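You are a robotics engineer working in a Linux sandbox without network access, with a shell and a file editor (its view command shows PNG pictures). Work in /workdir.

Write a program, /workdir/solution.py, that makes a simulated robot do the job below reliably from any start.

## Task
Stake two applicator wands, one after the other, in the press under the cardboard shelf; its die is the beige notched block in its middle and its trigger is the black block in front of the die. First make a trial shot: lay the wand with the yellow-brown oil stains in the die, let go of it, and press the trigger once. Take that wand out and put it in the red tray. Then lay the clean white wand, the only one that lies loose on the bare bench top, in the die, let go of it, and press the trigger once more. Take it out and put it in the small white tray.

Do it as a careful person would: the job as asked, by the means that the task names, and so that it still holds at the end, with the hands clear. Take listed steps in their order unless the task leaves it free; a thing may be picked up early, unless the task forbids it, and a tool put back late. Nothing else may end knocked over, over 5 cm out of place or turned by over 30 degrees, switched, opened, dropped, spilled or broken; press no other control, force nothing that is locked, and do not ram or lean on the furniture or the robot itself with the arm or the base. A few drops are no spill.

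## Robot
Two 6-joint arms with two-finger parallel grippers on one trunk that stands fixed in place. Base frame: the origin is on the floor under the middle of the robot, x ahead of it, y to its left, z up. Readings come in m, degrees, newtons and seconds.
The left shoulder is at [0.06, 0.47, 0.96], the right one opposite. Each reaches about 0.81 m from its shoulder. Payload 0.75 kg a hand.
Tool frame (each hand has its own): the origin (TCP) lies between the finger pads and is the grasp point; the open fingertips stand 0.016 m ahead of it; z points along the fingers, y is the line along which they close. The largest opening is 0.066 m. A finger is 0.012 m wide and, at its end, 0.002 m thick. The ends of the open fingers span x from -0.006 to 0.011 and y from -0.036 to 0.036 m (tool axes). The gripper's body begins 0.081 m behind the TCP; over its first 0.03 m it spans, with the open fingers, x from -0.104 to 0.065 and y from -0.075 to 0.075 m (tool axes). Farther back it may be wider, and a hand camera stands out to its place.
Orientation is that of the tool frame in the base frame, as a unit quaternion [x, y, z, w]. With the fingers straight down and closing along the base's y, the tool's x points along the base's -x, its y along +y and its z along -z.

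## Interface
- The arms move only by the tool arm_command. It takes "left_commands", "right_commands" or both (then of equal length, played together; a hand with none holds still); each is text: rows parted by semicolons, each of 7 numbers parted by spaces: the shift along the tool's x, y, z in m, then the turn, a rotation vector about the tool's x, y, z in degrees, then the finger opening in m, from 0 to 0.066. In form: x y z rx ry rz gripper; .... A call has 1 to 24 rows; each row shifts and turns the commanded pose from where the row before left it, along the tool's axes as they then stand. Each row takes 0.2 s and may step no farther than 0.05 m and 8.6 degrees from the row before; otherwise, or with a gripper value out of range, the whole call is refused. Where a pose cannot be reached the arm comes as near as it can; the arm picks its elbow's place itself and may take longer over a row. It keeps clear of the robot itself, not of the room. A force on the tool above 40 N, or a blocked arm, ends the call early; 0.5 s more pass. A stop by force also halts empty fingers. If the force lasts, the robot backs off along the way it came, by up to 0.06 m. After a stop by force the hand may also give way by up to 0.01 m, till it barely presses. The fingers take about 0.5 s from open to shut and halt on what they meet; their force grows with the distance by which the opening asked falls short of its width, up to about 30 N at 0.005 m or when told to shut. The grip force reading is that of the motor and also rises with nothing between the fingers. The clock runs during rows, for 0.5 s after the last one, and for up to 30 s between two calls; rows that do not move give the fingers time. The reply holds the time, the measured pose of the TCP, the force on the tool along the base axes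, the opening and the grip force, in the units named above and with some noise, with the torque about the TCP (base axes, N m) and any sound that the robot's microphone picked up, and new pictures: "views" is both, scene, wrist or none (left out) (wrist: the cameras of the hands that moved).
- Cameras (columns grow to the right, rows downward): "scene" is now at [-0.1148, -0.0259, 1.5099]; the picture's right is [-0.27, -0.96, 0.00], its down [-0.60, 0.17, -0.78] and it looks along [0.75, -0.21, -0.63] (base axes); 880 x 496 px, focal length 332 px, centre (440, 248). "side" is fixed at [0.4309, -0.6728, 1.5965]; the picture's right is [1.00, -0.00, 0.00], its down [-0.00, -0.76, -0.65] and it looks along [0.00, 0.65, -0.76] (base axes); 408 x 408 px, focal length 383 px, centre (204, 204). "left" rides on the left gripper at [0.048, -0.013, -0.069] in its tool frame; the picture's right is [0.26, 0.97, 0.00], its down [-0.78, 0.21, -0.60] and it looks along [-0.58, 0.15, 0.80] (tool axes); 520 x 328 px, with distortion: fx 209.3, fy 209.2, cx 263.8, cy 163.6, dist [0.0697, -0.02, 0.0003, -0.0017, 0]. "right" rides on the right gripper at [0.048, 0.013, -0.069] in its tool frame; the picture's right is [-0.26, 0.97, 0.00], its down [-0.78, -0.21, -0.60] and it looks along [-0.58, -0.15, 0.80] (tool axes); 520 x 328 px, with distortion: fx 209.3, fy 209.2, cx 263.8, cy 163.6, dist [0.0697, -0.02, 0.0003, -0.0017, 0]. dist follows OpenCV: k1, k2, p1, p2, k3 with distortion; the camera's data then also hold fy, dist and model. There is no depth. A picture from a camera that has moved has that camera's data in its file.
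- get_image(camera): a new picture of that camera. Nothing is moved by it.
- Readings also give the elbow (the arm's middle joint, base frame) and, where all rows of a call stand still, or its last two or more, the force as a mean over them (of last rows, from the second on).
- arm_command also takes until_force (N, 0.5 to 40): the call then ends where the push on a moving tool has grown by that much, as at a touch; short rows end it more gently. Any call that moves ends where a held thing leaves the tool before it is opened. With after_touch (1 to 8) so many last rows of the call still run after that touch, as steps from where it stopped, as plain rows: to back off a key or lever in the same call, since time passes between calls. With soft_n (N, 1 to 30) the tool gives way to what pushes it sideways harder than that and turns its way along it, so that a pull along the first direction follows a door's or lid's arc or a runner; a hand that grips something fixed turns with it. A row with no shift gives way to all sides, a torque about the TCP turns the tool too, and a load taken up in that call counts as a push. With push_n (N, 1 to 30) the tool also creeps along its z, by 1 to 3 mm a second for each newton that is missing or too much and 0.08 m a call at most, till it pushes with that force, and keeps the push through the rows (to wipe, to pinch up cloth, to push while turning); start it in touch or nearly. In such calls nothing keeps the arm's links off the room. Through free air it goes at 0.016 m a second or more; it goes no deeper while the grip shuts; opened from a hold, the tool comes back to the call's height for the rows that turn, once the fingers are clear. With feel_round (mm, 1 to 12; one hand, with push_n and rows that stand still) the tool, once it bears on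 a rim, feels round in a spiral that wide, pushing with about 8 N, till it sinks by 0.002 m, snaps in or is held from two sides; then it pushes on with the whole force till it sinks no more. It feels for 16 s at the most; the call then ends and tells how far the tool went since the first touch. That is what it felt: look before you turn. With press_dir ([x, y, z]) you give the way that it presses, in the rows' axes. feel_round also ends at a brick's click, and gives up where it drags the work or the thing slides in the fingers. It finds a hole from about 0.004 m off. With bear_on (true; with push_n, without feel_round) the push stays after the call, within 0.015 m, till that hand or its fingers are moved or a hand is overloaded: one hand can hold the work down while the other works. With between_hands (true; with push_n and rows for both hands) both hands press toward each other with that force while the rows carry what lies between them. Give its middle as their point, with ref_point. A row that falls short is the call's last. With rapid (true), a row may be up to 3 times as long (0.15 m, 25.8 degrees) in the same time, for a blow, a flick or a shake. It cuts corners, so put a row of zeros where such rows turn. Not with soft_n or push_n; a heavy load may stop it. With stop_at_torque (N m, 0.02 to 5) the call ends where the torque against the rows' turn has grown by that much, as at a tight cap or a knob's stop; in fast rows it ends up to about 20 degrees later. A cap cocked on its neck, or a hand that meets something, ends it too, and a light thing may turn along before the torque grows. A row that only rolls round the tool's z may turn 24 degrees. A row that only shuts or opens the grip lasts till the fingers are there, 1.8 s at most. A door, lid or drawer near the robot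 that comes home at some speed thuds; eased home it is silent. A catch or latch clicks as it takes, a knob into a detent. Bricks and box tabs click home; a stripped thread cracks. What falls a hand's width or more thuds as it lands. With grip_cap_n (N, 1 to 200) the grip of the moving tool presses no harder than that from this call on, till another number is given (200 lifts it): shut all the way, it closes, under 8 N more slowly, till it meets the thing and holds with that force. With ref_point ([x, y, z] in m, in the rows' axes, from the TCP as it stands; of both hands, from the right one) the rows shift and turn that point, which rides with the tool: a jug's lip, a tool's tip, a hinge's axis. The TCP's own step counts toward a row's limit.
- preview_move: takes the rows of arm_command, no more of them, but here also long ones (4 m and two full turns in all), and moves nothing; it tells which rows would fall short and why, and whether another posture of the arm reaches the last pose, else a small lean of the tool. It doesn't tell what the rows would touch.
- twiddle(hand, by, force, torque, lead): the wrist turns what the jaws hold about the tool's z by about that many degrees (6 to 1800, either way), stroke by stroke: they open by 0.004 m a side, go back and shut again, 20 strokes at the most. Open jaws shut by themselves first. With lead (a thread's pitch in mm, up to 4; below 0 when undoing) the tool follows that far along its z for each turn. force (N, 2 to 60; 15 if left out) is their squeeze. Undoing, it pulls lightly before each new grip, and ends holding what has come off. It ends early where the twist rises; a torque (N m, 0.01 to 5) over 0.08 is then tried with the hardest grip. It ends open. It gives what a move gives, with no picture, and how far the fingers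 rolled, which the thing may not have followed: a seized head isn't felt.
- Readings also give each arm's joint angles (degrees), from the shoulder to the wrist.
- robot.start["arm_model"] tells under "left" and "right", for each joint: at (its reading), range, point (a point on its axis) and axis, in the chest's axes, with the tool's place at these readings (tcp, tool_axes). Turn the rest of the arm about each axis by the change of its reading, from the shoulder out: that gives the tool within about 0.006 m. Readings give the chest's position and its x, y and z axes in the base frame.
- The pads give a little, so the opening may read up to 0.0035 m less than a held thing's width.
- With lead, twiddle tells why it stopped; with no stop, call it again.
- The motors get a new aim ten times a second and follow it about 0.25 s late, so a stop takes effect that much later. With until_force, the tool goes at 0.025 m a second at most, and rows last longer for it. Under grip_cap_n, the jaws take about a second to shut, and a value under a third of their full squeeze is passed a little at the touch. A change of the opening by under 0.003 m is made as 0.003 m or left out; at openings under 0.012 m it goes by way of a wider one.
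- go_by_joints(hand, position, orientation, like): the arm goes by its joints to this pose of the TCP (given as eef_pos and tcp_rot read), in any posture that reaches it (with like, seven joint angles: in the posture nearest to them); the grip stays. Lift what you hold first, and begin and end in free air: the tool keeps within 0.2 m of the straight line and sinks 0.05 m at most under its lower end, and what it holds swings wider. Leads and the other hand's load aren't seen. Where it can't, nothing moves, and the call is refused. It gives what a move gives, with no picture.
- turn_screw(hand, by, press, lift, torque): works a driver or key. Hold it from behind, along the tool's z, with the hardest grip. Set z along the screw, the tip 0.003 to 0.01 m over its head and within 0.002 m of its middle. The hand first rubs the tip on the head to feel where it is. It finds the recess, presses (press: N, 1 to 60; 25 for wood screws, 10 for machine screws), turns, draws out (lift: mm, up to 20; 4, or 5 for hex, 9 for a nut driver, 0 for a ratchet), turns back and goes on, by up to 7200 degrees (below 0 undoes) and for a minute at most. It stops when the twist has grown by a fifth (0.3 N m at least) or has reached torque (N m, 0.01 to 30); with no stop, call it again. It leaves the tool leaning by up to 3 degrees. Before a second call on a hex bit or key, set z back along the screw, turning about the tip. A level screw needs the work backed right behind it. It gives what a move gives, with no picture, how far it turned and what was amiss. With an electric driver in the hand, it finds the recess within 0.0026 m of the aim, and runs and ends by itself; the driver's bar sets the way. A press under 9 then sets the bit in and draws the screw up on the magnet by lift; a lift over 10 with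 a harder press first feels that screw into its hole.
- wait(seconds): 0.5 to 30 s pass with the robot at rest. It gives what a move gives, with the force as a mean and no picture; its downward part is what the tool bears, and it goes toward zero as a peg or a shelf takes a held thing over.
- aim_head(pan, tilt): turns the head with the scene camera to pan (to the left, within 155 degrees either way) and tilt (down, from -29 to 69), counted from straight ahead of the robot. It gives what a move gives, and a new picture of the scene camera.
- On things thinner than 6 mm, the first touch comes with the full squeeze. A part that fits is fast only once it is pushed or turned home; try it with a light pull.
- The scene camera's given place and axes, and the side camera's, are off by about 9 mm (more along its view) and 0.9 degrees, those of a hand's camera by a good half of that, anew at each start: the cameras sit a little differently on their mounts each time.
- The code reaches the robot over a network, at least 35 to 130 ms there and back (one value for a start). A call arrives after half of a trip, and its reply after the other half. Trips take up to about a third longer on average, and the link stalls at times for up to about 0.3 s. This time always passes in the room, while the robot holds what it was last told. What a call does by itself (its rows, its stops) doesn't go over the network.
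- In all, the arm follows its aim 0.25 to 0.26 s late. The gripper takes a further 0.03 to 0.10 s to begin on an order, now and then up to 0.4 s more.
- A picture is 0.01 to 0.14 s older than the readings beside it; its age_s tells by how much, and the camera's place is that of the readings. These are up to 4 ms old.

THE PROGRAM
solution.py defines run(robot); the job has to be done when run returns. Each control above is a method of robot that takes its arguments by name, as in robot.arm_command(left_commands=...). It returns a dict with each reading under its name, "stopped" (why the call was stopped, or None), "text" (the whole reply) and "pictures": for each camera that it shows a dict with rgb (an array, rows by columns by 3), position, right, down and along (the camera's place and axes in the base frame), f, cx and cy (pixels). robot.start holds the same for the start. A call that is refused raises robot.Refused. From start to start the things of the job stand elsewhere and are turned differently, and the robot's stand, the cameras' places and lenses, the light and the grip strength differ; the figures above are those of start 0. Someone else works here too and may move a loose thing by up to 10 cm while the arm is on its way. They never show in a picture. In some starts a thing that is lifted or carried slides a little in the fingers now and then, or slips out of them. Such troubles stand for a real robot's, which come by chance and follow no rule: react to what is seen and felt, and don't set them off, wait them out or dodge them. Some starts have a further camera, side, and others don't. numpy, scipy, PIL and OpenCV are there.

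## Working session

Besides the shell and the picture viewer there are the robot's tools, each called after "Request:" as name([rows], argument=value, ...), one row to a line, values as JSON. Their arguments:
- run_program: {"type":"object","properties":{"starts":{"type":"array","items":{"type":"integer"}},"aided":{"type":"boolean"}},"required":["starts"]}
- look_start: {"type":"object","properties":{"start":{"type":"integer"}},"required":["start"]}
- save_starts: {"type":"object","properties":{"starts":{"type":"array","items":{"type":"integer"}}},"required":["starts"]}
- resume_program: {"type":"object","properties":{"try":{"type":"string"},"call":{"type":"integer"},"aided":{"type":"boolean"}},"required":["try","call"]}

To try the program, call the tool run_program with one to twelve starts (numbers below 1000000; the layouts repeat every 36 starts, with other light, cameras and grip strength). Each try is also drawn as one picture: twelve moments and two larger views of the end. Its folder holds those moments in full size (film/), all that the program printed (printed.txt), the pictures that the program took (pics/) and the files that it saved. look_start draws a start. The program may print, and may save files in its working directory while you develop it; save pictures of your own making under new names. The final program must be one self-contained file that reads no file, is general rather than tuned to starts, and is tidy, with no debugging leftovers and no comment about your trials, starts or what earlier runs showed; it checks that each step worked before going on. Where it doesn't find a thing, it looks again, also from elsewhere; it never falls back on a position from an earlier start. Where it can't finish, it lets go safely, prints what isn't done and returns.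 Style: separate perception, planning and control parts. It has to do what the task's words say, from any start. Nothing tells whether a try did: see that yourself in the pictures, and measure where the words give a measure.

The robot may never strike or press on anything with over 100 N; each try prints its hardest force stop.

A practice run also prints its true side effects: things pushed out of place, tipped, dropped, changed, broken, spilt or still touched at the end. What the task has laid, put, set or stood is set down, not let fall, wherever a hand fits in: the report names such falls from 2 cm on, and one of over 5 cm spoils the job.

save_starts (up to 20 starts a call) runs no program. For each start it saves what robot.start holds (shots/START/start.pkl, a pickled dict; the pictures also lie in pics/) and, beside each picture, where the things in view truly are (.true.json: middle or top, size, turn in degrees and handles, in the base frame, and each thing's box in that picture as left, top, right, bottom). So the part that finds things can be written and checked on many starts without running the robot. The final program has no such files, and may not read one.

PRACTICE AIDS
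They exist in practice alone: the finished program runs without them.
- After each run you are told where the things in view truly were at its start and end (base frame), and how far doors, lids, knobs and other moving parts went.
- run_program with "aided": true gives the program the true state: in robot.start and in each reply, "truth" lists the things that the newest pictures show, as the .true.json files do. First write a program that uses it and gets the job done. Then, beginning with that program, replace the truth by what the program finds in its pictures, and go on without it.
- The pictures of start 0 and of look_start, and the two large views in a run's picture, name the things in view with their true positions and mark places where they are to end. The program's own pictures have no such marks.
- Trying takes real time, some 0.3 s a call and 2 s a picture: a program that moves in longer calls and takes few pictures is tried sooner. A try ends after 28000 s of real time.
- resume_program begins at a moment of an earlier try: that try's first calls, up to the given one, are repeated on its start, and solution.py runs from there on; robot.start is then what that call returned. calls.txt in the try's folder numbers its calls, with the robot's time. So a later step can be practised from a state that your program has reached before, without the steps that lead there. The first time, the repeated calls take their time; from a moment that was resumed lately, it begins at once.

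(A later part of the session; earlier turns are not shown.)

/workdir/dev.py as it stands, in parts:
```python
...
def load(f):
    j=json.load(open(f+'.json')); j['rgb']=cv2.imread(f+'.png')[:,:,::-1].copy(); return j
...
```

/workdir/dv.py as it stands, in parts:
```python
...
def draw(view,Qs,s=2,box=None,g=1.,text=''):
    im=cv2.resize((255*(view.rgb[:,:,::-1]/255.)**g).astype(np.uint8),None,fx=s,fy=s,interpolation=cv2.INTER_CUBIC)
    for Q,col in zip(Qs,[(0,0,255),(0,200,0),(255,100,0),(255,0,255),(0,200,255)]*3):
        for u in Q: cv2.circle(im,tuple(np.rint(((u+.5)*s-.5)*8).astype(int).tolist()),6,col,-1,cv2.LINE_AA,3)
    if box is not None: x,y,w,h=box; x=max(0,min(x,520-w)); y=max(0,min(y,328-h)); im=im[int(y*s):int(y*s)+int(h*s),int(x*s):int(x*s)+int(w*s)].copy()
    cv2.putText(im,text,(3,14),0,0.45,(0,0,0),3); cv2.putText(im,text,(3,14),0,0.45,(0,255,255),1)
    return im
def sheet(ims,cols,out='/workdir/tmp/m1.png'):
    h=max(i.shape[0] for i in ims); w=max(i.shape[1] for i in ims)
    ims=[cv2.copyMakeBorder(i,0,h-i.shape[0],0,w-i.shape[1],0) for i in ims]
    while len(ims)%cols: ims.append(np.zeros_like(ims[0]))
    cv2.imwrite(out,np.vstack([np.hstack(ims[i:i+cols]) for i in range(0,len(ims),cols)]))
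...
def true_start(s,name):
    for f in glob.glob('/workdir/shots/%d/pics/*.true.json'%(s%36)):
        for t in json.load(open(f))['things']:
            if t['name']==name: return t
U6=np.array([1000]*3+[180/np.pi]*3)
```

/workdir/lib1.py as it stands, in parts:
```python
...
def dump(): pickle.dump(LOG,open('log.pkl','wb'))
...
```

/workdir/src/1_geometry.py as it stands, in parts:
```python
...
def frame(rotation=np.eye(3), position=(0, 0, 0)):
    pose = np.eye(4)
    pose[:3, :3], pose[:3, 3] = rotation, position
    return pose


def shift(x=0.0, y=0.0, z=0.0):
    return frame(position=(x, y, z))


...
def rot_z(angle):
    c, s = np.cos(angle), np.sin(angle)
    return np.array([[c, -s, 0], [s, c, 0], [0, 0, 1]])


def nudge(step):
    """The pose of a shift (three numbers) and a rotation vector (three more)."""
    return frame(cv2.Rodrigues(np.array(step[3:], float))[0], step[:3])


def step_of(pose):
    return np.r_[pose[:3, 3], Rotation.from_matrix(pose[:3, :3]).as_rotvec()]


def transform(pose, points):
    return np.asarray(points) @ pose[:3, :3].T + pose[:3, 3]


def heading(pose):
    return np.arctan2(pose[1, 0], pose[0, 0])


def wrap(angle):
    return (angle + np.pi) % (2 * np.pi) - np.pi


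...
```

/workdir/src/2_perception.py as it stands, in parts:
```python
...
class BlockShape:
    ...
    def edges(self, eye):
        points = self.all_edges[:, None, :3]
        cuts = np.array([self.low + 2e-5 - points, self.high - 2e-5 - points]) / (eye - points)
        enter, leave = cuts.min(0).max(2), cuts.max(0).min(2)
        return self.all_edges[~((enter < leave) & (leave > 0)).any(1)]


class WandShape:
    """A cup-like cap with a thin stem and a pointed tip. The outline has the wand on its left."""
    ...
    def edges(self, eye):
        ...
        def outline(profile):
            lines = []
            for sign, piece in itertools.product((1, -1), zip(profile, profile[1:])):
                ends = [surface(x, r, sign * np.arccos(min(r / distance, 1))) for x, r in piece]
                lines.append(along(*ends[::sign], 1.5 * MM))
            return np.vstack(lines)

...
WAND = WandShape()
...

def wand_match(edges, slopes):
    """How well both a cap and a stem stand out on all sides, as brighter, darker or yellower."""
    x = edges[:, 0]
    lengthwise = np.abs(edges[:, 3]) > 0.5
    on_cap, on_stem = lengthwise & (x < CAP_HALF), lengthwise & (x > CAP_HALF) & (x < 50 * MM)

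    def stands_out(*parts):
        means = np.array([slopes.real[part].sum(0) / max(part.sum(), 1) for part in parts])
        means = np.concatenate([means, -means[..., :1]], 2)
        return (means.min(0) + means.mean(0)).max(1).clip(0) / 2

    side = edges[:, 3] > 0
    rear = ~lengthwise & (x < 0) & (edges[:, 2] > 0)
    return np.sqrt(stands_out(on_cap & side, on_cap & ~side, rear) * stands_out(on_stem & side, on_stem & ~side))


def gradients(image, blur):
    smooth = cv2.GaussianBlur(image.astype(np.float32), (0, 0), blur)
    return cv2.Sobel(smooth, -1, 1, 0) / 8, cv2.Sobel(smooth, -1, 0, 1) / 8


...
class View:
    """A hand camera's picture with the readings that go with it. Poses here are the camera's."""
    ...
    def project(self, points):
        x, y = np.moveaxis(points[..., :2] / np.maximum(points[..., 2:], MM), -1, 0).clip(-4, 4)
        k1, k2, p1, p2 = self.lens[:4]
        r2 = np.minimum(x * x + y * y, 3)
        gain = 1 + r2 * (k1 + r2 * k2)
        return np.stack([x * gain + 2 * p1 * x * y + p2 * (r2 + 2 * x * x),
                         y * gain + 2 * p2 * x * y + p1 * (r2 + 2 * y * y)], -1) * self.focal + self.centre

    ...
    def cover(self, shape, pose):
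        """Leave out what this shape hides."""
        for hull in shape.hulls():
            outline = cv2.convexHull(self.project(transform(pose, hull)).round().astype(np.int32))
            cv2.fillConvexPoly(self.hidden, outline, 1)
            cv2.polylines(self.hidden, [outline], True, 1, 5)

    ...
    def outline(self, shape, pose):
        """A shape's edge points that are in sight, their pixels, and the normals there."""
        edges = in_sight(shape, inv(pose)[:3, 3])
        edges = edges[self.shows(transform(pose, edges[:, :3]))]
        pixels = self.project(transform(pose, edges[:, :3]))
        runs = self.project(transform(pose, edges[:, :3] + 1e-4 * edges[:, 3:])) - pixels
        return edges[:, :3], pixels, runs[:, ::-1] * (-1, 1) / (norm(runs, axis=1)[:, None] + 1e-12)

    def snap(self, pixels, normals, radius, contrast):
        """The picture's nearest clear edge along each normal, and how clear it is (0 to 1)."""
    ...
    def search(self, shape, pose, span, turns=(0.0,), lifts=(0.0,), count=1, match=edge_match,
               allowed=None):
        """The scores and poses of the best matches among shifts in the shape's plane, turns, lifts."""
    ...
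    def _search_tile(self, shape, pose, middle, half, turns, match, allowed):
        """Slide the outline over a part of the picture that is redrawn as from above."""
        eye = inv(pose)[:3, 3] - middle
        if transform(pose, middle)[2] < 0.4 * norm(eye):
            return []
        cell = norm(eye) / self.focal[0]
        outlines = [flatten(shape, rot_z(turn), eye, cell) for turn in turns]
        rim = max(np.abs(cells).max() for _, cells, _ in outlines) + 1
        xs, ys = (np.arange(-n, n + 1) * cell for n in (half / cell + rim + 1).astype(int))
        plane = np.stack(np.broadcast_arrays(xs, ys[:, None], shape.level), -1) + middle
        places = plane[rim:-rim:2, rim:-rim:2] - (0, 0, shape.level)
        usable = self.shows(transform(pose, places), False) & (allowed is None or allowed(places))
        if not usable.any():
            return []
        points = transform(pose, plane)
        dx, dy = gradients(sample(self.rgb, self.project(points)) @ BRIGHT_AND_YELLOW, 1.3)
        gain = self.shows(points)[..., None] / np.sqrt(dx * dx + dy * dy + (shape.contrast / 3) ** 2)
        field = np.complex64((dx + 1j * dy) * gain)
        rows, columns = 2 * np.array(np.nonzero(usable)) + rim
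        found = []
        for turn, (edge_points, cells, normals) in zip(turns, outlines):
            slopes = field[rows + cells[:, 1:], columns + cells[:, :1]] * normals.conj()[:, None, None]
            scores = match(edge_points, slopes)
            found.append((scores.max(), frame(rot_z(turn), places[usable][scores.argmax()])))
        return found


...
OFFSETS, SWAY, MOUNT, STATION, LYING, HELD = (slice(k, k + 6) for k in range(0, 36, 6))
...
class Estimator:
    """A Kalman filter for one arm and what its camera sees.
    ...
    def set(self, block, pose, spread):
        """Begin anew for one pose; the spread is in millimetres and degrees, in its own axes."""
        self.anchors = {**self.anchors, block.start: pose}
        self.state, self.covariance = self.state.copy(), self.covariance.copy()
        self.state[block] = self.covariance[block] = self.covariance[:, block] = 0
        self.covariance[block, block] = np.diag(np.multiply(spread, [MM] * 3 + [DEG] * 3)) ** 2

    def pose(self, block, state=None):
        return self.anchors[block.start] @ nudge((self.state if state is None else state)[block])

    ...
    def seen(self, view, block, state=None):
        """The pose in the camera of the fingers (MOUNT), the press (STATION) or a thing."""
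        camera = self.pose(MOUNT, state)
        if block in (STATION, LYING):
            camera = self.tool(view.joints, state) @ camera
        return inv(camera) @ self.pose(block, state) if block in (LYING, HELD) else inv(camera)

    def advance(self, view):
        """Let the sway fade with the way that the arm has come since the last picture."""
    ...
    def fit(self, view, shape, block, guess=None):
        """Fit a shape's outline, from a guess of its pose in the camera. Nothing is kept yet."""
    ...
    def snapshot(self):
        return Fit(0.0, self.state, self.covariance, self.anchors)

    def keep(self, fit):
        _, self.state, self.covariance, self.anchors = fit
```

Request:
run_program(starts=[121,122,123,124,127,139], aided=true)

```text
start 121: the program ran to its end; ended at 45 s after 22 calls; force stops 0; side effects: none; picture: runs/009_start121/film.png
truly, at the start (base frame, m): oil-stained wand middle [0.515, -0.397, 0.759], turned 0.0 degrees; middle press die top [0.535, -0.093, 0.787], turned -90.0 degrees; middle press trigger middle [0.524, -0.105, 0.785], slid to -0.0 (shut 0.0, open 0.003); reject tray middle [0.627, -0.394, 0.767], turned -1.0 degrees; applicator wand middle [0.545, 0.216, 0.759], turned -71.0 degrees; weighing tray middle [0.65, 0.285, 0.76], turned 0.0 degrees; flocked tip middle [0.515, -0.432, 0.759], turned 0.0 degrees; staking pin middle [0.561, -0.039, 0.796], slid to -0.0 (shut 0.0, open 0.006); flocked tip middle [0.511, 0.205, 0.759], turned -71.0 degrees; masking tape roll middle [0.654, 0.158, 0.803], turned -20.0 degrees; wand stem middle [0.746, -0.048, 0.905], turned 146.0 degrees; wand stem middle [0.746, 0.069, 0.905], turned 128.0 degrees; wide tape roll middle [0.653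, 0.156, 0.772], turned -70.0 degrees; square bottle cap middle [0.535, 0.327, 0.763], turned -42.0 degrees; wand stem middle [0.771, -0.049, 0.905], turned 178.0 degrees; wand stem middle [0.758, 0.019, 0.905], turned 118.0 degrees
truly, at the end (base frame, m): oil-stained wand middle [0.515, -0.397, 0.759], turned 0.0 degrees; middle press die top [0.535, -0.093, 0.787], turned -90.0 degrees; middle press trigger middle [0.524, -0.105, 0.785], slid to -0.0 (shut 0.0, open 0.003); reject tray middle [0.627, -0.394, 0.767], turned -1.0 degrees; applicator wand middle [0.545, 0.216, 0.759], turned -71.0 degrees; weighing tray middle [0.65, 0.285, 0.76], turned 0.0 degrees; fan head middle [0.592, 0.522, 0.878], turned to -0.0 degrees (shut 0.0, open 45.0); square bottle cap middle [0.535, 0.327, 0.763], turned -42.0 degrees; fan rotor middle [0.592, 0.528, 0.88], turned to 0.0 degrees (shut 0.0, open 360.0); flocked tip middle [0.515, -0.432, 0.759], turned 0.0 degrees; flocked tip middle [0.511, 0.205, 0.759], turned -71.0 degrees; desk fan middle [0.592, 0.522, 0.82], turned -90.0 degrees; tissue pack middle [0.667, 0.402, 0.767], turned -8.0 degrees
truly, parts that move: middle press trigger slides from 0 (shut) to 3 (open) mm: -0 at the start, -0 to -0 on the way, -0 at the end; staking pin slides from 0 (shut) to 6 (open) mm: -0 at the start, -0 to -0 on the way, -0 at the end; fan head turns from 0 (shut) to 45 (open) degrees: -0 at the start, -0 to -0 on the way, -0 at the end; fan rotor turns from 0 (shut) to 360 (open) degrees: 0 at the start, 0 to 0 on the way, 0 at the end; middle press air lever turns from 90 (shut) to 0 (open) degrees: 0 at the start, 0 to 0 on the way, 0 at the end; fan switch slides from 0 (shut) to 12 (open) mm: 0 at the start, 0 to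 0 on the way, 0 at the end

start 122: the program ran to its end; ended at 45 s after 22 calls; force stops 0; side effects: none; picture: runs/009_start122/film.png
truly, at the start (base frame, m): oil-stained wand middle [0.465, -0.347, 0.759], turned 0.0 degrees; middle press die top [0.485, -0.043, 0.787], turned -90.0 degrees; middle press trigger middle [0.474, -0.055, 0.785], slid to -0.0 (shut 0.0, open 0.003); reject tray middle [0.623, -0.435, 0.767], turned 64.0 degrees; applicator wand middle [0.495, 0.266, 0.759], turned -71.0 degrees; weighing tray middle [0.618, 0.326, 0.76], turned 174.0 degrees; staking pin middle [0.511, 0.011, 0.796], slid to -0.0 (shut 0.0, open 0.006); flocked tip middle [0.461, 0.255, 0.759], turned -71.0 degrees; flocked tip middle [0.465, -0.382, 0.759], turned 0.0 degrees; masking tape roll middle [0.604, 0.208, 0.803], turned -20.0 degrees; wand stem middle [0.696, 0.119, 0.905], turned 128.0 degrees; wide tape roll middle [0.603, 0.206, 0.772], turned -70.0 degrees; wand stem middle [0.696, 0.002, 0.905], turned 146.0 degrees; wand stem middle [0.708, 0.069, 0.905], turned 118.0 degrees; wand stem middle [0.694, 0.095, 0.905], turned -72.0 degrees; square bottle cap middle [0.485, 0.377, 0.763], turned -42.0 degrees
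truly, at the end (base frame, m): oil-stained wand middle [0.465, -0.347, 0.759], turned 0.0 degrees; middle press die top [0.485, -0.043, 0.787], turned -90.0 degrees; middle press trigger middle [0.474, -0.055, 0.785], slid to -0.0 (shut 0.0, open 0.003); reject tray middle [0.623, -0.435, 0.767], turned 64.0 degrees; applicator wand middle [0.495, 0.266, 0.759], turned -71.0 degrees; weighing tray middle [0.618, 0.326, 0.76], turned 174.0 degrees; flocked tip middle [0.465, -0.382, 0.759], turned 0.0 degrees; square bottle cap middle [0.485, 0.377, 0.763], turned -42.0 degrees; flocked tip middle [0.461, 0.255, 0.759], turned -71.0 degrees; fan head middle [0.542, 0.572, 0.878], turned to -0.0 degrees (shut 0.0, open 45.0); masking tape roll middle [0.604, 0.208, 0.803], turned -20.0 degrees; desk fan middle [0.542, 0.572, 0.82], turned -90.0 degrees; tissue pack middle [0.617, 0.452, 0.767], turned -8.0 degrees; wide tape roll middle [0.603, 0.206, 0.772], turned -70.0 degrees; fan cord middle [0.646, 0.505, 0.768]
truly, parts that move: middle press trigger slides from 0 (shut) to 3 (open) mm: -0 at the start, -0 to -0 on the way, -0 at the end; staking pin slides from 0 (shut) to 6 (open) mm: -0 at the start, -0 to -0 on the way, -0 at the end; fan head turns from 0 (shut) to 45 (open) degrees: -0 at the start, -0 to -0 on the way, -0 at the end; fan rotor turns from 0 (shut) to 360 (open) degrees: 0 at the start, 0 to 0 on the way, 0 at the end; middle press air lever turns from 90 (shut) to 0 (open) degrees: 0 at the start, 0 to 0 on the way, 0 at the end; fan switch slides from 0 (shut) to 12 (open) mm: 0 at the start, 0 to 0 on the way, 0 at the end

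start 123: the program ran to its end; ended at 47 s after 22 calls; force stops 0; side effects: none; picture: runs/009_start123/film.png
truly, at the start (base frame, m): oil-stained wand middle [0.515, -0.297, 0.759], turned 0.0 degrees; middle press die top [0.535, 0.007, 0.787], turned -90.0 degrees; middle press trigger middle [0.524, -0.005, 0.785], slid to -0.0 (shut 0.0, open 0.003); reject tray middle [0.716, -0.408, 0.767], turned 14.0 degrees; applicator wand middle [0.545, 0.316, 0.759], turned -71.0 degrees; weighing tray middle [0.65, 0.385, 0.76], turned 0.0 degrees; flocked tip middle [0.511, 0.305, 0.759], turned -71.0 degrees; staking pin middle [0.561, -0.072, 0.796], slid to -0.0 (shut 0.0, open 0.006); masking tape roll middle [0.654, 0.258, 0.803], turned -20.0 degrees; square bottle cap middle [0.535, 0.427, 0.763], turned -42.0 degrees; wide tape roll middle [0.653, 0.256, 0.772], turned -70.0 degrees; wand stem middle [0.746, 0.169, 0.905], turned 128.0 degrees; wand stem middle [0.758, 0.119, 0.905], turned 118.0 degrees; wand stem middle [0.744, 0.145, 0.905], turned -72.0 degrees; wand stem middle [0.746, 0.052, 0.905], turned 146.0 degrees
truly, at the end (base frame, m): oil-stained wand middle [0.515, -0.297, 0.759], turned 0.0 degrees; middle press die top [0.535, 0.007, 0.787], turned -90.0 degrees; middle press trigger middle [0.524, -0.005, 0.785], slid to -0.0 (shut 0.0, open 0.003); reject tray middle [0.716, -0.408, 0.767], turned 14.0 degrees; applicator wand middle [0.545, 0.316, 0.759], turned -71.0 degrees; weighing tray middle [0.65, 0.385, 0.76], turned 0.0 degrees; flocked tip middle [0.515, -0.332, 0.759], turned 0.0 degrees; flocked tip middle [0.511, 0.305, 0.759], turned -71.0 degrees; square bottle cap middle [0.535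, 0.427, 0.763], turned -42.0 degrees; fan head middle [0.592, 0.622, 0.878], turned to -0.0 degrees (shut 0.0, open 45.0); fan rotor middle [0.592, 0.628, 0.88], turned to 0.0 degrees (shut 0.0, open 360.0); masking tape roll middle [0.654, 0.258, 0.803], turned -20.0 degrees; wide tape roll middle [0.653, 0.256, 0.772], turned -70.0 degrees; desk fan middle [0.592, 0.622, 0.82], turned -90.0 degrees
truly, parts that move: middle press trigger slides from 0 (shut) to 3 (open) mm: -0 at the start, -0 to -0 on the way, -0 at the end; staking pin slides from 0 (shut) to 6 (open) mm: -0 at the start, -0 to -0 on the way, -0 at the end; fan head turns from 0 (shut) to 45 (open) degrees: -0 at the start, -0 to -0 on the way, -0 at the end; fan rotor turns from 0 (shut) to 360 (open) degrees: 0 at the start, 0 to 0 on the way, 0 at the end; middle press air lever turns from 90 (shut) to 0 (open) degrees: 0 at the start, 0 to 0 on the way, 0 at the end; fan switch slides from 0 (shut) to 12 (open) mm: 0 at the start, 0 to 0 on the way, 0 at the end

start 124: the program ran to its end; ended at 45 s after 22 calls; force stops 0; side effects: none; picture: runs/009_start124/film.png
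truly, at the start (base frame, m): oil-stained wand middle [0.465, -0.347, 0.759], turned 0.0 degrees; middle press die top [0.485, -0.043, 0.787], turned -90.0 degrees; middle press trigger middle [0.474, -0.055, 0.785], slid to -0.0 (shut 0.0, open 0.003); reject tray middle [0.569, -0.374, 0.767], turned 94.0 degrees; applicator wand middle [0.494, 0.266, 0.759], turned -71.0 degrees; weighing tray middle [0.6, 0.335, 0.76], turned 0.0 degrees; staking pin middle [0.511, -0.122, 0.796], slid to -0.0 (shut 0.0, open 0.006); flocked tip middle [0.465, -0.382, 0.759], turned 0.0 degrees; wand stem middle [0.696, 0.002, 0.905], turned 146.0 degrees; middle press air lever middle [0.736, -0.368, 0.794], turned to 0.0 degrees (shut 90.0, open 0.0); wand stem middle [0.721, 0.001, 0.905], turned 178.0 degrees; cardboard sheet middle [0.737, -0.012, 0.892], turned -90.0 degrees; cardboard sheet middle [0.737, -0.01, 0.885], turned -90.0 degrees; plastic bag middle [0.731, 0.011, 0.912]; cardboard sheet middle [0.737, -0.008, 0.878], turned -90.0 degrees; wand stem middle [0.737, 0.011, 0.905], turned -155.0 degrees
truly, at the end (base frame, m): oil-stained wand middle [0.465, -0.347, 0.759], turned 0.0 degrees; middle press die top [0.485, -0.043, 0.787], turned -90.0 degrees; middle press trigger middle [0.474, -0.055, 0.785], slid to -0.0 (shut 0.0, open 0.003); reject tray middle [0.569, -0.374, 0.767], turned 94.0 degrees; applicator wand middle [0.494, 0.266, 0.759], turned -71.0 degrees; weighing tray middle [0.6, 0.335, 0.76], turned 0.0 degrees; square bottle cap middle [0.485, 0.377, 0.763], turned -42.0 degrees; flocked tip middle [0.465, -0.382, 0.759], turned 0.0 degrees; flocked tip middle [0.461, 0.255, 0.759], turned -71.0 degrees; fan head middle [0.542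, 0.572, 0.878], turned to -0.0 degrees (shut 0.0, open 45.0); masking tape roll middle [0.604, 0.208, 0.803], turned -20.0 degrees; desk fan middle [0.542, 0.572, 0.82], turned -90.0 degrees; tissue pack middle [0.617, 0.452, 0.767], turned -8.0 degrees; wide tape roll middle [0.603, 0.206, 0.772], turned -70.0 degrees; fan cord middle [0.646, 0.506, 0.768]
truly, parts that move: middle press trigger slides from 0 (shut) to 3 (open) mm: -0 at the start, -0 to -0 on the way, -0 at the end; staking pin slides from 0 (shut) to 6 (open) mm: -0 at the start, -0 to -0 on the way, -0 at the end; middle press air lever turns from 90 (shut) to 0 (open) degrees: 0 at the start, 0 to 0 on the way, 0 at the end; fan head turns from 0 (shut) to 45 (open) degrees: -0 at the start, -0 to -0 on the way, -0 at the end; fan rotor turns from 0 (shut) to 360 (open) degrees: 0 at the start, 0 to 0 on the way, 0 at the end; fan switch slides from 0 (shut) to 12 (open) mm: 0 at the start, 0 to 0 on the way, 0 at the end

start 127: the program ran to its end; ended at 45 s after 22 calls; force stops 0; side effects: none; picture: runs/009_start127/film.png
truly, at the start (base frame, m): oil-stained wand middle [0.465, -0.347, 0.759], turned 0.0 degrees; middle press die top [0.485, -0.043, 0.787], turned -90.0 degrees; middle press trigger middle [0.474, -0.055, 0.785], slid to -0.0 (shut 0.0, open 0.003); reject tray middle [0.635, -0.352, 0.767], turned 81.0 degrees; applicator wand middle [0.495, 0.266, 0.759], turned -71.0 degrees; weighing tray middle [0.6, 0.335, 0.76], turned 0.0 degrees; flocked tip middle [0.461, 0.255, 0.759], turned -71.0 degrees; staking pin middle [0.511, -0.122, 0.796], slid to -0.0 (shut 0.0, open 0.006); masking tape roll middle [0.604, 0.208, 0.803],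 turned -20.0 degrees; wide tape roll middle [0.603, 0.206, 0.772], turned -70.0 degrees; wand stem middle [0.696, 0.119, 0.905], turned 128.0 degrees; square bottle cap middle [0.485, 0.377, 0.763], turned -42.0 degrees; wand stem middle [0.708, 0.069, 0.905], turned 118.0 degrees; wand stem middle [0.694, 0.095, 0.905], turned -72.0 degrees; wand stem middle [0.696, 0.002, 0.905], turned 146.0 degrees; wand stem middle [0.721, 0.001, 0.905], turned 178.0 degrees
truly, at the end (base frame, m): oil-stained wand middle [0.465, -0.347, 0.759], turned 0.0 degrees; middle press die top [0.485, -0.043, 0.787], turned -90.0 degrees; middle press trigger middle [0.474, -0.055, 0.785], slid to -0.0 (shut 0.0, open 0.003); reject tray middle [0.635, -0.352, 0.767], turned 81.0 degrees; applicator wand middle [0.495, 0.266, 0.759], turned -71.0 degrees; weighing tray middle [0.6, 0.335, 0.76], turned 0.0 degrees; flocked tip middle [0.465, -0.382, 0.759], turned 0.0 degrees; square bottle cap middle [0.485, 0.377, 0.763], turned -42.0 degrees; flocked tip middle [0.461, 0.255, 0.759], turned -71.0 degrees; fan head middle [0.542, 0.572, 0.878], turned to -0.0 degrees (shut 0.0, open 45.0); fan rotor middle [0.542, 0.578, 0.88], turned to 0.0 degrees (shut 0.0, open 360.0); masking tape roll middle [0.604, 0.208, 0.803], turned -20.0 degrees; desk fan middle [0.542, 0.572, 0.82], turned -90.0 degrees; tissue pack middle [0.617, 0.452, 0.767], turned -8.0 degrees; wide tape roll middle [0.603, 0.206, 0.772], turned -70.0 degrees; fan cord middle [0.646, 0.505, 0.768]
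truly, parts that move: middle press trigger slides from 0 (shut) to 3 (open) mm: -0 at the start, -0 to -0 on the way, -0 at the end; staking pin slides from 0 (shut) to 6 (open) mm: -0 at the start, -0 to -0 on the way, -0 at the end; fan head turns from 0 (shut) to 45 (open) degrees: -0 at the start, -0 to -0 on the way, -0 at the end; fan rotor turns from 0 (shut) to 360 (open) degrees: 0 at the start, 0 to 0 on the way, 0 at the end; middle press air lever turns from 90 (shut) to 0 (open) degrees: 0 at the start, 0 to 0 on the way, 0 at the end; fan switch slides from 0 (shut) to 12 (open) mm: 0 at the start, 0 to 0 on the way, 0 at the end

start 139: the program ran to its end; ended at 45 s after 22 calls; force stops 0; side effects: none; picture: runs/009_start139/film.png
truly, at the start (base frame, m): oil-stained wand middle [0.515, -0.397, 0.759], turned 0.0 degrees; middle press die top [0.535, -0.093, 0.787], turned -90.0 degrees; middle press trigger middle [0.524, -0.105, 0.785], slid to -0.0 (shut 0.0, open 0.003); reject tray middle [0.644, -0.401, 0.767], turned 146.0 degrees; applicator wand middle [0.545, 0.216, 0.759], turned -71.0 degrees; weighing tray middle [0.65, 0.285, 0.76], turned 0.0 degrees; staking pin middle [0.561, -0.172, 0.796], slid to -0.0 (shut 0.0, open 0.006); wand stem middle [0.746, -0.048, 0.905], turned 146.0 degrees
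truly, at the end (base frame, m): oil-stained wand middle [0.515, -0.397, 0.759], turned 0.0 degrees; middle press die top [0.535, -0.093, 0.787], turned -90.0 degrees; middle press trigger middle [0.524, -0.105, 0.785], slid to -0.0 (shut 0.0, open 0.003); reject tray middle [0.644, -0.401, 0.767], turned 146.0 degrees; applicator wand middle [0.545, 0.216, 0.759], turned -71.0 degrees; weighing tray middle [0.65, 0.285, 0.76], turned 0.0 degrees; fan head middle [0.592, 0.522, 0.878], turned to -0.0 degrees (shut 0.0, open 45.0); fan rotor middle [0.592, 0.528, 0.88], turned to 0.0 degrees (shut 0.0, open 360.0); square bottle cap middle [0.535, 0.327, 0.763], turned -42.0 degrees; flocked tip middle [0.511, 0.205, 0.759], turned -71.0 degrees; staking pin middle [0.561, -0.172, 0.796], slid to -0.0 (shut 0.0, open 0.006); desk fan middle [0.592, 0.522, 0.82], turned -90.0 degrees; tissue pack middle [0.667, 0.402, 0.767], turned -8.0 degrees; masking tape roll middle [0.654, 0.158, 0.803], turned -20.0 degrees
truly, parts that move: middle press trigger slides from 0 (shut) to 3 (open) mm: -0 at the start, -0 to -0 on the way, -0 at the end; staking pin slides from 0 (shut) to 6 (open) mm: -0 at the start, -0 to -0 on the way, -0 at the end; fan head turns from 0 (shut) to 45 (open) degrees: -0 at the start, -0 to -0 on the way, -0 at the end; fan rotor turns from 0 (shut) to 360 (open) degrees: 0 at the start, 0 to 0 on the way, 0 at the end; middle press air lever turns from 90 (shut) to 0 (open) degrees: 0 at the start, 0 to 0 on the way, 0 at the end; fan switch slides from 0 (shut) to 12 (open) mm: 0 at the start, 0 to 0 on the way, 0 at the end
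```

```bash
cd /workdir; cat > t2.py <<'E'
from dv import *
# calibrate with the true station as the start, cache the estimators and views
OUT=[]
for d in sorted(glob.glob('runs/009_*')+glob.glob('runs/007_*')):
  s=int(d.split('start')[1]); L=pickle.load(open(d+'/log.pkl','rb')); st=L[0]['r'] if L[0]['tag']=='start' else pickle.load(open('shots/%d/start.pkl'%s,'rb'))
  org=np.array(true_start(s,'middle press die')['top'])-[0,0,.037]
  for side in ('right','left'):
    est=Estimator(side,st); E=[e for e in L if side in e['r'].get('pictures',{}) and e['tag']!='start']; msg=''
    for k,e in enumerate(E):
        v=View(e['r'],side); est.advance(v)
        if v.fingers.opening>.06:
            g=v.search(v.fingers,est.seen(v,MOUNT),(.016,.016),lifts=np.arange(-16,17,4)*MM)[0][1] if k==0 else None
            f=est.fit(v,v.fingers,MOUNT,g)
            if k==0: msg+='fing %.2f '%f.quality
            if f.quality>.4: est.keep(f)
        v.cover(v.fingers,est.seen(v,MOUNT)); snap=est.snapshot()
        if e['tag']=='press':
            if k==0:
                est.set(STATION,shift(*org),(100,100,5,.1,.1,1))
                G=v.search(PRESS,est.seen(v,STATION),(.03,.03),turns=np.arange(-6,7,2)*DEG,lifts=np.arange(-25,26,5)*MM,count=3)
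            else: G=v.search(PRESS,est.seen(v,STATION),(.012,.012),lifts=(-.004,0,.004))
            F=[est.fit(v,PRESS,STATION,g) for _,g in G]; est.keep(max(F,key=lambda f:f.quality)); msg+=' press '+str(np.array([f.quality for f in F]))
        OUT.append(dict(s=s,side=side,k=k,tag=e['tag'],r={a:b for a,b in e['r'].items() if a!='truth'},st={a:b for a,b in st.items() if a!='truth'} if k==0 else None,before=snap,after=est.snapshot(),org=org))
    print(s,side,msg)
pickle.dump([{**o,'before':tuple(o['before']),'after':tuple(o['after'])} for o in OUT],open('tmp/set.pkl','wb'))
E
python3 t2.py; python3 - <<'E'
from dv import *
O=pickle.load(open('tmp/set.pkl','rb'))
ims=[]
for o in O:
    if o['s']>100 and o['tag']=='bench' and o['k']==2: ims.append(o['r']['pictures'][o['side']]['rgb'][:200,90:430,::-1])
sheet(ims,4)
E
```

```text
0 right fing 0.98  press [0.79 0.71] press [0.72] press [0.73] press [0.77]
0 left fing 0.95  press [0.76 0.38 0.2 ] press [0.77] press [0.8] press [0.77]
11 right fing 0.96  press [0.74 0.45 0.37] press [0.75] press [0.81] press [0.75]
11 left  press [0.72 0.31 0.48]
4 right fing 0.95  press [0.76 0.35 0.28] press [0.75] press [0.77] press [0.76]
4 left fing 0.90  press [0.77 0.49] press [0.75] press [0.8] press [0.76]
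121 right fing 0.88  press [0.67 0.66 0.23] press [0.67]
121 left fing 0.90  press [0.66 0.67 0.35] press [0.7]
122 right fing 0.93  press [0.7  0.69 0.26] press [0.64]
122 left fing 0.97  press [0.72 0.72 0.2 ] press [0.67]
123 right fing 0.86  press [0.69 0.69 0.36] press [0.65]
123 left fing 0.92  press [0.73 0.72 0.71] press [0.69]
124 right fing 0.95  press [0.7  0.26 0.26] press [0.7]
124 left fing 0.92  press [0.7  0.71 0.7 ] press [0.7]
127 right fing 0.96  press [0.72 0.36 0.3 ] press [0.69]
127 left fing 0.91  press [0.73 0.71 0.73] press [0.66]
139 right fing 0.85  press [0.69 0.69 0.57] press [0.67]
139 left fing 0.88  press [0.6  0.59 0.61] press [0.66]
```

View /workdir/tmp/m1.png

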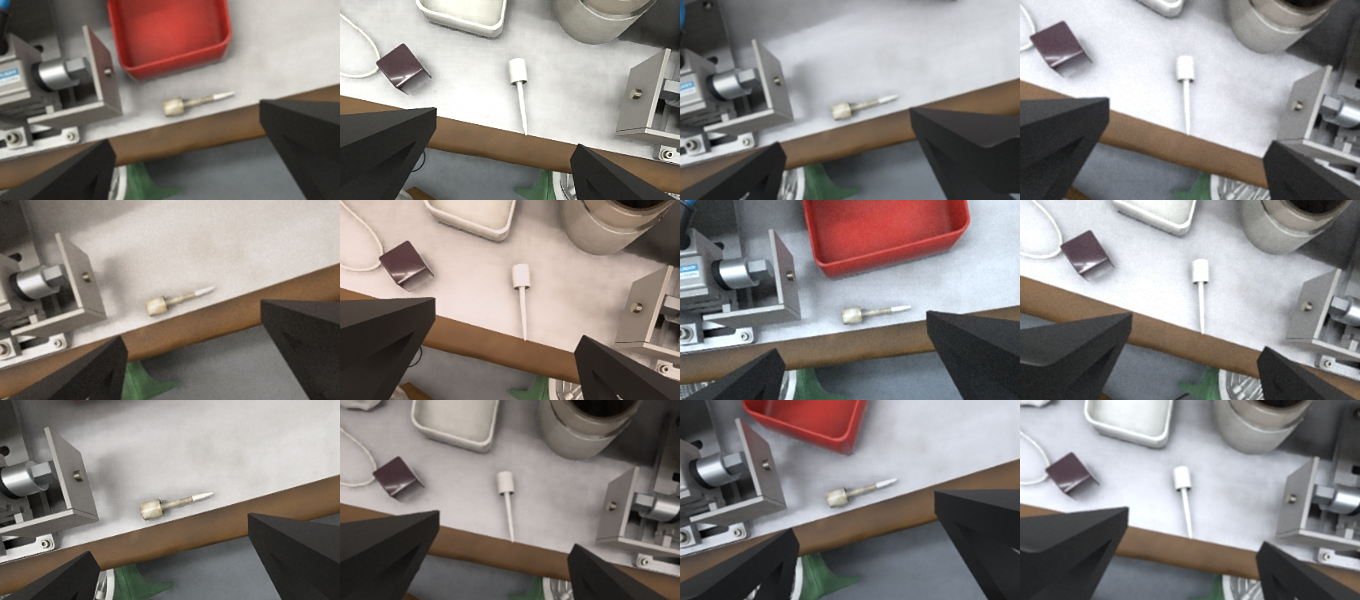

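```bash
cd /workdir; cat >> dv.py <<'E'
def dataset():
    for o in pickle.load(open('/workdir/tmp/set.pkl','rb')):
        if o['k']==0: est=Estimator(o['side'],o['st'])
        est.keep(Fit(*o['after'])); v=View(o['r'],o['side']); v.cover(v.fingers,est.seen(v,MOUNT)); yield o,est,v
def true_wand(s,side,org):
    w=true_start(s,'oil-stained wand' if side=='right' else 'applicator wand'); H=(w['yaw']-90)*DEG
    return frame(rot_z(H),np.array(w['centre'])-.017*np.array([np.cos(H),np.sin(H),0])-org)
E
cat > t3.py <<'E'
from dv import *
import dv
def mk(k_askew,mix):
  def wm(edges, slopes):
    x = edges[:, 0]; lengthwise = np.abs(edges[:, 3]) > 0.5
    on_cap, on_stem = lengthwise & (x < CAP_HALF), lengthwise & (x > CAP_HALF) & (x < 50 * MM)
    re=slopes.real; im=np.abs(slopes.imag)*k_askew
    val=np.concatenate([re-im,-re[...,:1]-im[...,:1]],2)
    def so(*parts):
        m=np.array([val[p].sum(0)/max(p.sum(),1) for p in parts]); return (mix*m.min(0)+(1-mix)*m.mean(0)).max(1).clip(0)
    side=edges[:,3]>0; rear=~lengthwise&(x<0)&(edges[:,2]>0)
    return np.sqrt(so(on_cap&side,on_cap&~side,rear)*so(on_stem&side,on_stem&~side))
  return wm
D=[(o,est.seen(v,STATION),v) for o,est,v in dataset() if o['tag']=='bench' and (o['k']==2 or o['s']<100)]
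for con,ka,mix in eval(sys.argv[1]):
    WandShape.contrast=con; R=[]
    for o,c,v in D:
        W=true_wand(o['s'],o['side'],o['org']); plane=shift(.03,-.33 if o['side']=='right' else .33,.009)
        G=v.search(WAND,c@plane,(.1,.14),turns=np.arange(0,360,6)*DEG,count=8,match=mk(ka,mix))
        t=f=0
        for sc,g in G:
            p=inv(c)@g; good=norm(p[:2,3]-W[:2,3])<.012 and abs(wrap(heading(p)-heading(W)))<.2
            if good: t=max(t,sc)
            elif sc>f: f=sc
        R.append((t,f))
    R=np.array(R); print(con,ka,mix,'wins',(R[:,0]>R[:,1]).sum(),len(R)); print(R.T)
E
python3 t3.py "[(4,1,.5),(10,0,.5),(10,1,.5),(10,1,.8),(20,1,.5)]"
```

```text
4 1 0.5 wins 20 24
[[0.67 0.76 0.56 0.   0.65 0.77 0.74 0.6  0.52 0.   0.   0.6  0.74 0.75 0.71 0.74 0.56 0.76 0.65 0.81 0.68 0.78 0.67 0.79]
 [0.53 0.58 0.47 0.55 0.58 0.67 0.61 0.5  0.61 0.62 0.64 0.57 0.53 0.56 0.51 0.56 0.56 0.51 0.63 0.52 0.6  0.5  0.54 0.61]]
10 0 0.5 wins 16 24
[[0.79 0.85 0.69 0.   0.77 0.84 0.75 0.74 0.62 0.73 0.   0.77 0.8  0.9  0.84 0.81 0.77 0.85 0.84 0.9  0.84 0.89 0.84 0.9 ]
 [0.74 0.68 0.74 0.73 0.78 0.68 0.71 0.63 0.77 0.71 0.83 0.78 0.76 0.74 0.75 0.69 0.78 0.71 0.87 0.72 0.76 0.68 0.72 0.73]]
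10 1 0.5 wins 20 24
[[0.63 0.7  0.48 0.31 0.58 0.69 0.61 0.55 0.47 0.53 0.29 0.58 0.65 0.72 0.64 0.65 0.52 0.69 0.6  0.74 0.63 0.74 0.61 0.75]
 [0.5  0.45 0.44 0.48 0.53 0.53 0.52 0.38 0.53 0.48 0.57 0.38 0.42 0.48 0.39 0.48 0.5  0.46 0.61 0.44 0.53 0.44 0.38 0.53]]
10 1 0.8 wins 21 24
[[0.61 0.69 0.41 0.   0.56 0.68 0.6  0.49 0.44 0.51 0.23 0.56 0.64 0.7  0.61 0.62 0.51 0.66 0.59 0.71 0.61 0.72 0.59 0.74]
 [0.46 0.4  0.39 0.45 0.47 0.49 0.47 0.33 0.47 0.44 0.5  0.33 0.39 0.39 0.35 0.45 0.44 0.39 0.56 0.39 0.47 0.37 0.35 0.48]]
20 1 0.5 wins 19 24
[[0.53 0.57 0.37 0.24 0.46 0.54 0.48 0.47 0.35 0.44 0.26 0.49 0.48 0.65 0.5  0.52 0.43 0.56 0.5  0.65 0.52 0.63 0.51 0.64]
 [0.44 0.32 0.38 0.36 0.44 0.38 0.41 0.25 0.41 0.38 0.47 0.36 0.36 0.42 0.31 0.34 0.41 0.41 0.55 0.37 0.42 0.37 0.3  0.45]]
```

```bash
cd /workdir; cat >> t3.py <<'E'
if len(sys.argv)>2:
    ims=[]
    for o,c,v in D:
        W=true_wand(o['s'],o['side'],o['org']); plane=shift(.03,-.33 if o['side']=='right' else .33,.009)
        G=v.search(WAND,c@plane,(.1,.14),turns=np.arange(0,360,6)*DEG,count=3,match=mk(ka,mix))
        m=v.project(transform(c,W[:3,3]))
        ims.append(draw(v,[v.outline(WAND,g)[1] for _,g in G],1,(m[0]-120,m[1]-90,240,180),text=str(np.array([a for a,_ in G]))))
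    sheet(ims,6)
E
python3 t3.py "[(10,1,.8)]" 1 >/dev/null
```

```text
(no output)
```

View /workdir/tmp/m1.png

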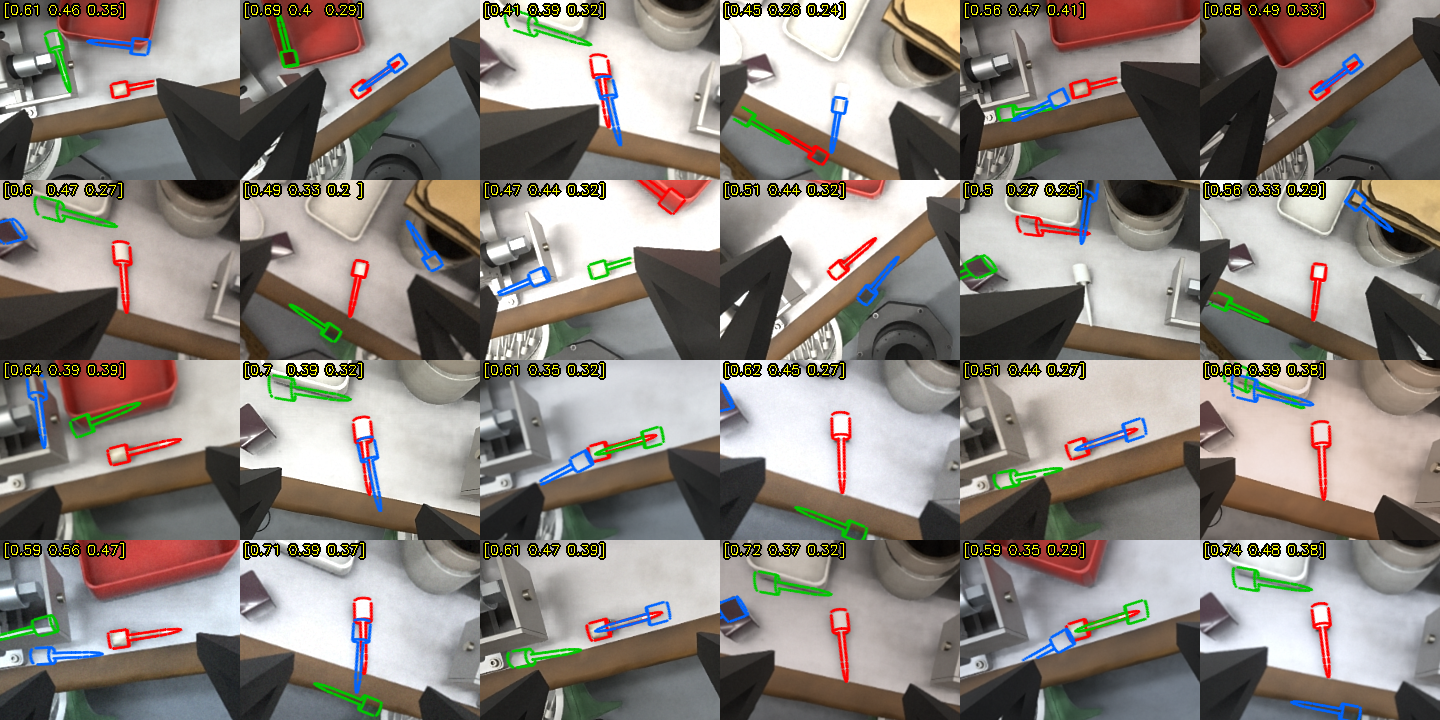

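```bash
cd /workdir; python3 - <<'E'
s=open('src/2_perception.py').read()
a=s.index('def wand_match'); b=s.index('def gradients')
s=s[:a]+'''def wand_match(edges, slopes):
    """How well both a cap and a stem stand out on all sides, as brighter, yellower or darker."""
    slopes = np.concatenate([slopes, -slopes[..., :1]], 2)
    inward = slopes.real - np.abs(slopes.imag)

    def stands_out(*parts):
        means = np.array([inward[part].sum(0) / max(part.sum(), 1) for part in parts])
        return (0.8 * means.min(0) + 0.2 * means.mean(0)).max(1).clip(0)

    x, lengthwise, side = edges[:, 0], np.abs(edges[:, 3]) > 0.5, edges[:, 3] > 0
    cap, stem = lengthwise & (x < CAP_HALF), lengthwise & (x > CAP_HALF) & (x < 50 * MM)
    rear = ~lengthwise & (x < 0) & (edges[:, 2] > 0)
    return np.sqrt(stands_out(cap & side, cap & ~side, rear) * stands_out(stem & side, stem & ~side))


'''+s[b:]
s=s.replace("np.sqrt(dx * dx + dy * dy + (shape.contrast / 3) ** 2)","np.sqrt(dx * dx + dy * dy + 10)")
open('src/2_perception.py','w').write(s)
E
cat > t4.py <<'E'
from dv import *
import dv
V=[]
for o,est,v in dataset():
    if o['tag']!='wand': continue
    c=est.seen(v,STATION); W=true_wand(o['s'],o['side'],o['org'])
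    G=v.search(WAND,c@W,(.02,.02),turns=np.arange(-6,7,2)*DEG,lifts=(-.006,0,.006))
    if not G: continue
    est.set(LYING,W,(10,10,10,.1,1,5)); f=est.fit(v,WAND,LYING,G[0][1])
    if f.quality>.55: est.keep(f); V.append([v,est.seen(v,LYING),o,est.pose(LYING)[:3,3]-W[:3,3],est.seen(v,STATION),W])
print(len(V))
def setm(m):
    dv.CAP_HALF=m[0]; dv.STEM_PROFILE=np.array([[m[0],m[1]],[.044,m[2]],[.054,m[3]],[.0645,m[4]]]); dv.WAND_TIP=m[5]; dv.CAP_RADIUS=m[6]
m=np.array([.010,.0029,.0026,.0024,.001,.066,.009]); m0=m.copy(); sig=np.array([2,1,1,1,1,3,.01])*MM
def dP(P):
    D=np.zeros((len(m),)+P.shape); x=P[:,0]; rad=P*[0,1,1]/np.maximum(norm(P[:,1:],axis=1),1e-9)[:,None]
    D[0,:,0]=np.where(abs(abs(x)-m[0])<1e-9,np.sign(x),0); st=(x>m[0]+1e-6)&(x<.0646)
    for i in range(4): D[1+i]=rad*(st*np.interp(x,dv.STEM_PROFILE[:,0],np.eye(4)[i]))[:,None]
    D[5,:,0]=abs(x-m[5])<1e-9; D[6]=rad*(x<m[0]+1e-6)[:,None]; return D
for r in (3,3,2,2,1.5,1.5):
    setm(m); n=len(m); H=np.zeros((n+6*len(V),)*2); b=np.zeros(len(H)); Q=[]
    for k,(v,T,*_) in enumerate(V):
        P,uv,nr=v.outline(WAND,T); q,w=v.snap(uv,nr,r,4)
        f=lambda T,P:((v.project(transform(T,P))-q)*nr).sum(1)
        e=f(T,P); J=np.array([(f(T,P+d*1e-6)-e)/1e-6 for d in dP(P)]+[(f(T@nudge(s),P)-e)/1e-6 for s in np.eye(6)*1e-6]).T
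        Q.append((w*(abs(e)<.8)).mean()); w=w/(1+(e/max(.5,r/4))**2)
        ix=np.r_[:n,n+6*k:n+6*k+6]; H[np.ix_(ix,ix)]+=J.T*w@J; b[ix]-=J.T@(w*e); H[ix[n:],ix[n:]]+=[1e4,1e4,1e4,1e10,1e4,1e2]
    H[range(n),range(n)]+=1/sig**2; b[:n]-=(m-m0)/sig**2
    x=np.linalg.solve(H,b); m+=x[:n]
    for k,g in enumerate(V): g[1]=g[1]@nudge(x[n+6*k:n+6*k+6])
    print(m*1000,np.mean(Q))
for (v,T,o,d,c,W),q in zip(V,Q):
    if o['s']>100: print(o['s'],o['side'],o['k'],'%.2f'%q,step_of(inv(W)@inv(c)@T)*U6)
ims=[]
for v,T,*_ in V[::4]:
    uv=v.outline(WAND,T)[1]; c=uv.mean(0); ims.append(draw(v,[uv],3,(c[0]-40,c[1]-75,80,150)))
sheet(ims,8)
E
python3 t4.py
```

```text
36
[10.4   2.79  2.54  2.19  1.42 67.49  9.  ] 0.7736261997020321
[10.6   2.75  2.53  2.14  1.49 68.24  9.  ] 0.8130719530004733
[10.68  2.75  2.53  2.12  1.52 68.53  9.  ] 0.8324748962484553
[10.73  2.76  2.52  2.12  1.55 68.77  9.  ] 0.8387035630369835
[10.77  2.77  2.52  2.12  1.57 68.91  9.  ] 0.840158019384527
[10.79  2.77  2.52  2.12  1.58 69.02  9.  ] 0.8407405809892302
121 right 4 0.78 [ -6.36  -3.95 -13.43   0.    -0.18   1.38]
121 left 4 0.90 [ 0.54  1.93 -7.28  0.   -0.51  0.26]
122 right 4 0.76 [ -4.32   1.84 -13.58   0.    -0.24   0.77]
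122 left 4 0.98 [ 0.64  1.38 -1.82 -0.    0.55  0.48]
123 right 4 0.78 [ -3.47   1.5  -12.99   0.01  -0.56   1.22]
123 left 4 0.96 [ 3.96 -0.08 -5.57  0.    0.13  0.56]
124 right 4 0.78 [ -2.71  -5.68 -17.54   0.    -0.07   1.32]
124 left 4 0.92 [ 0.66  2.16 -9.12  0.   -0.17  0.19]
127 right 4 0.82 [ -1.33   1.5  -11.6    0.    -0.28   0.9 ]
127 left 4 0.95 [ 4.65  0.39 -8.72  0.   -0.56  0.32]
139 right 4 0.83 [ -4.     0.24 -12.46   0.    -0.41   1.02]
139 left 4 0.94 [ 3.78  1.45 -6.39 -0.   -0.35 -0.13]
```

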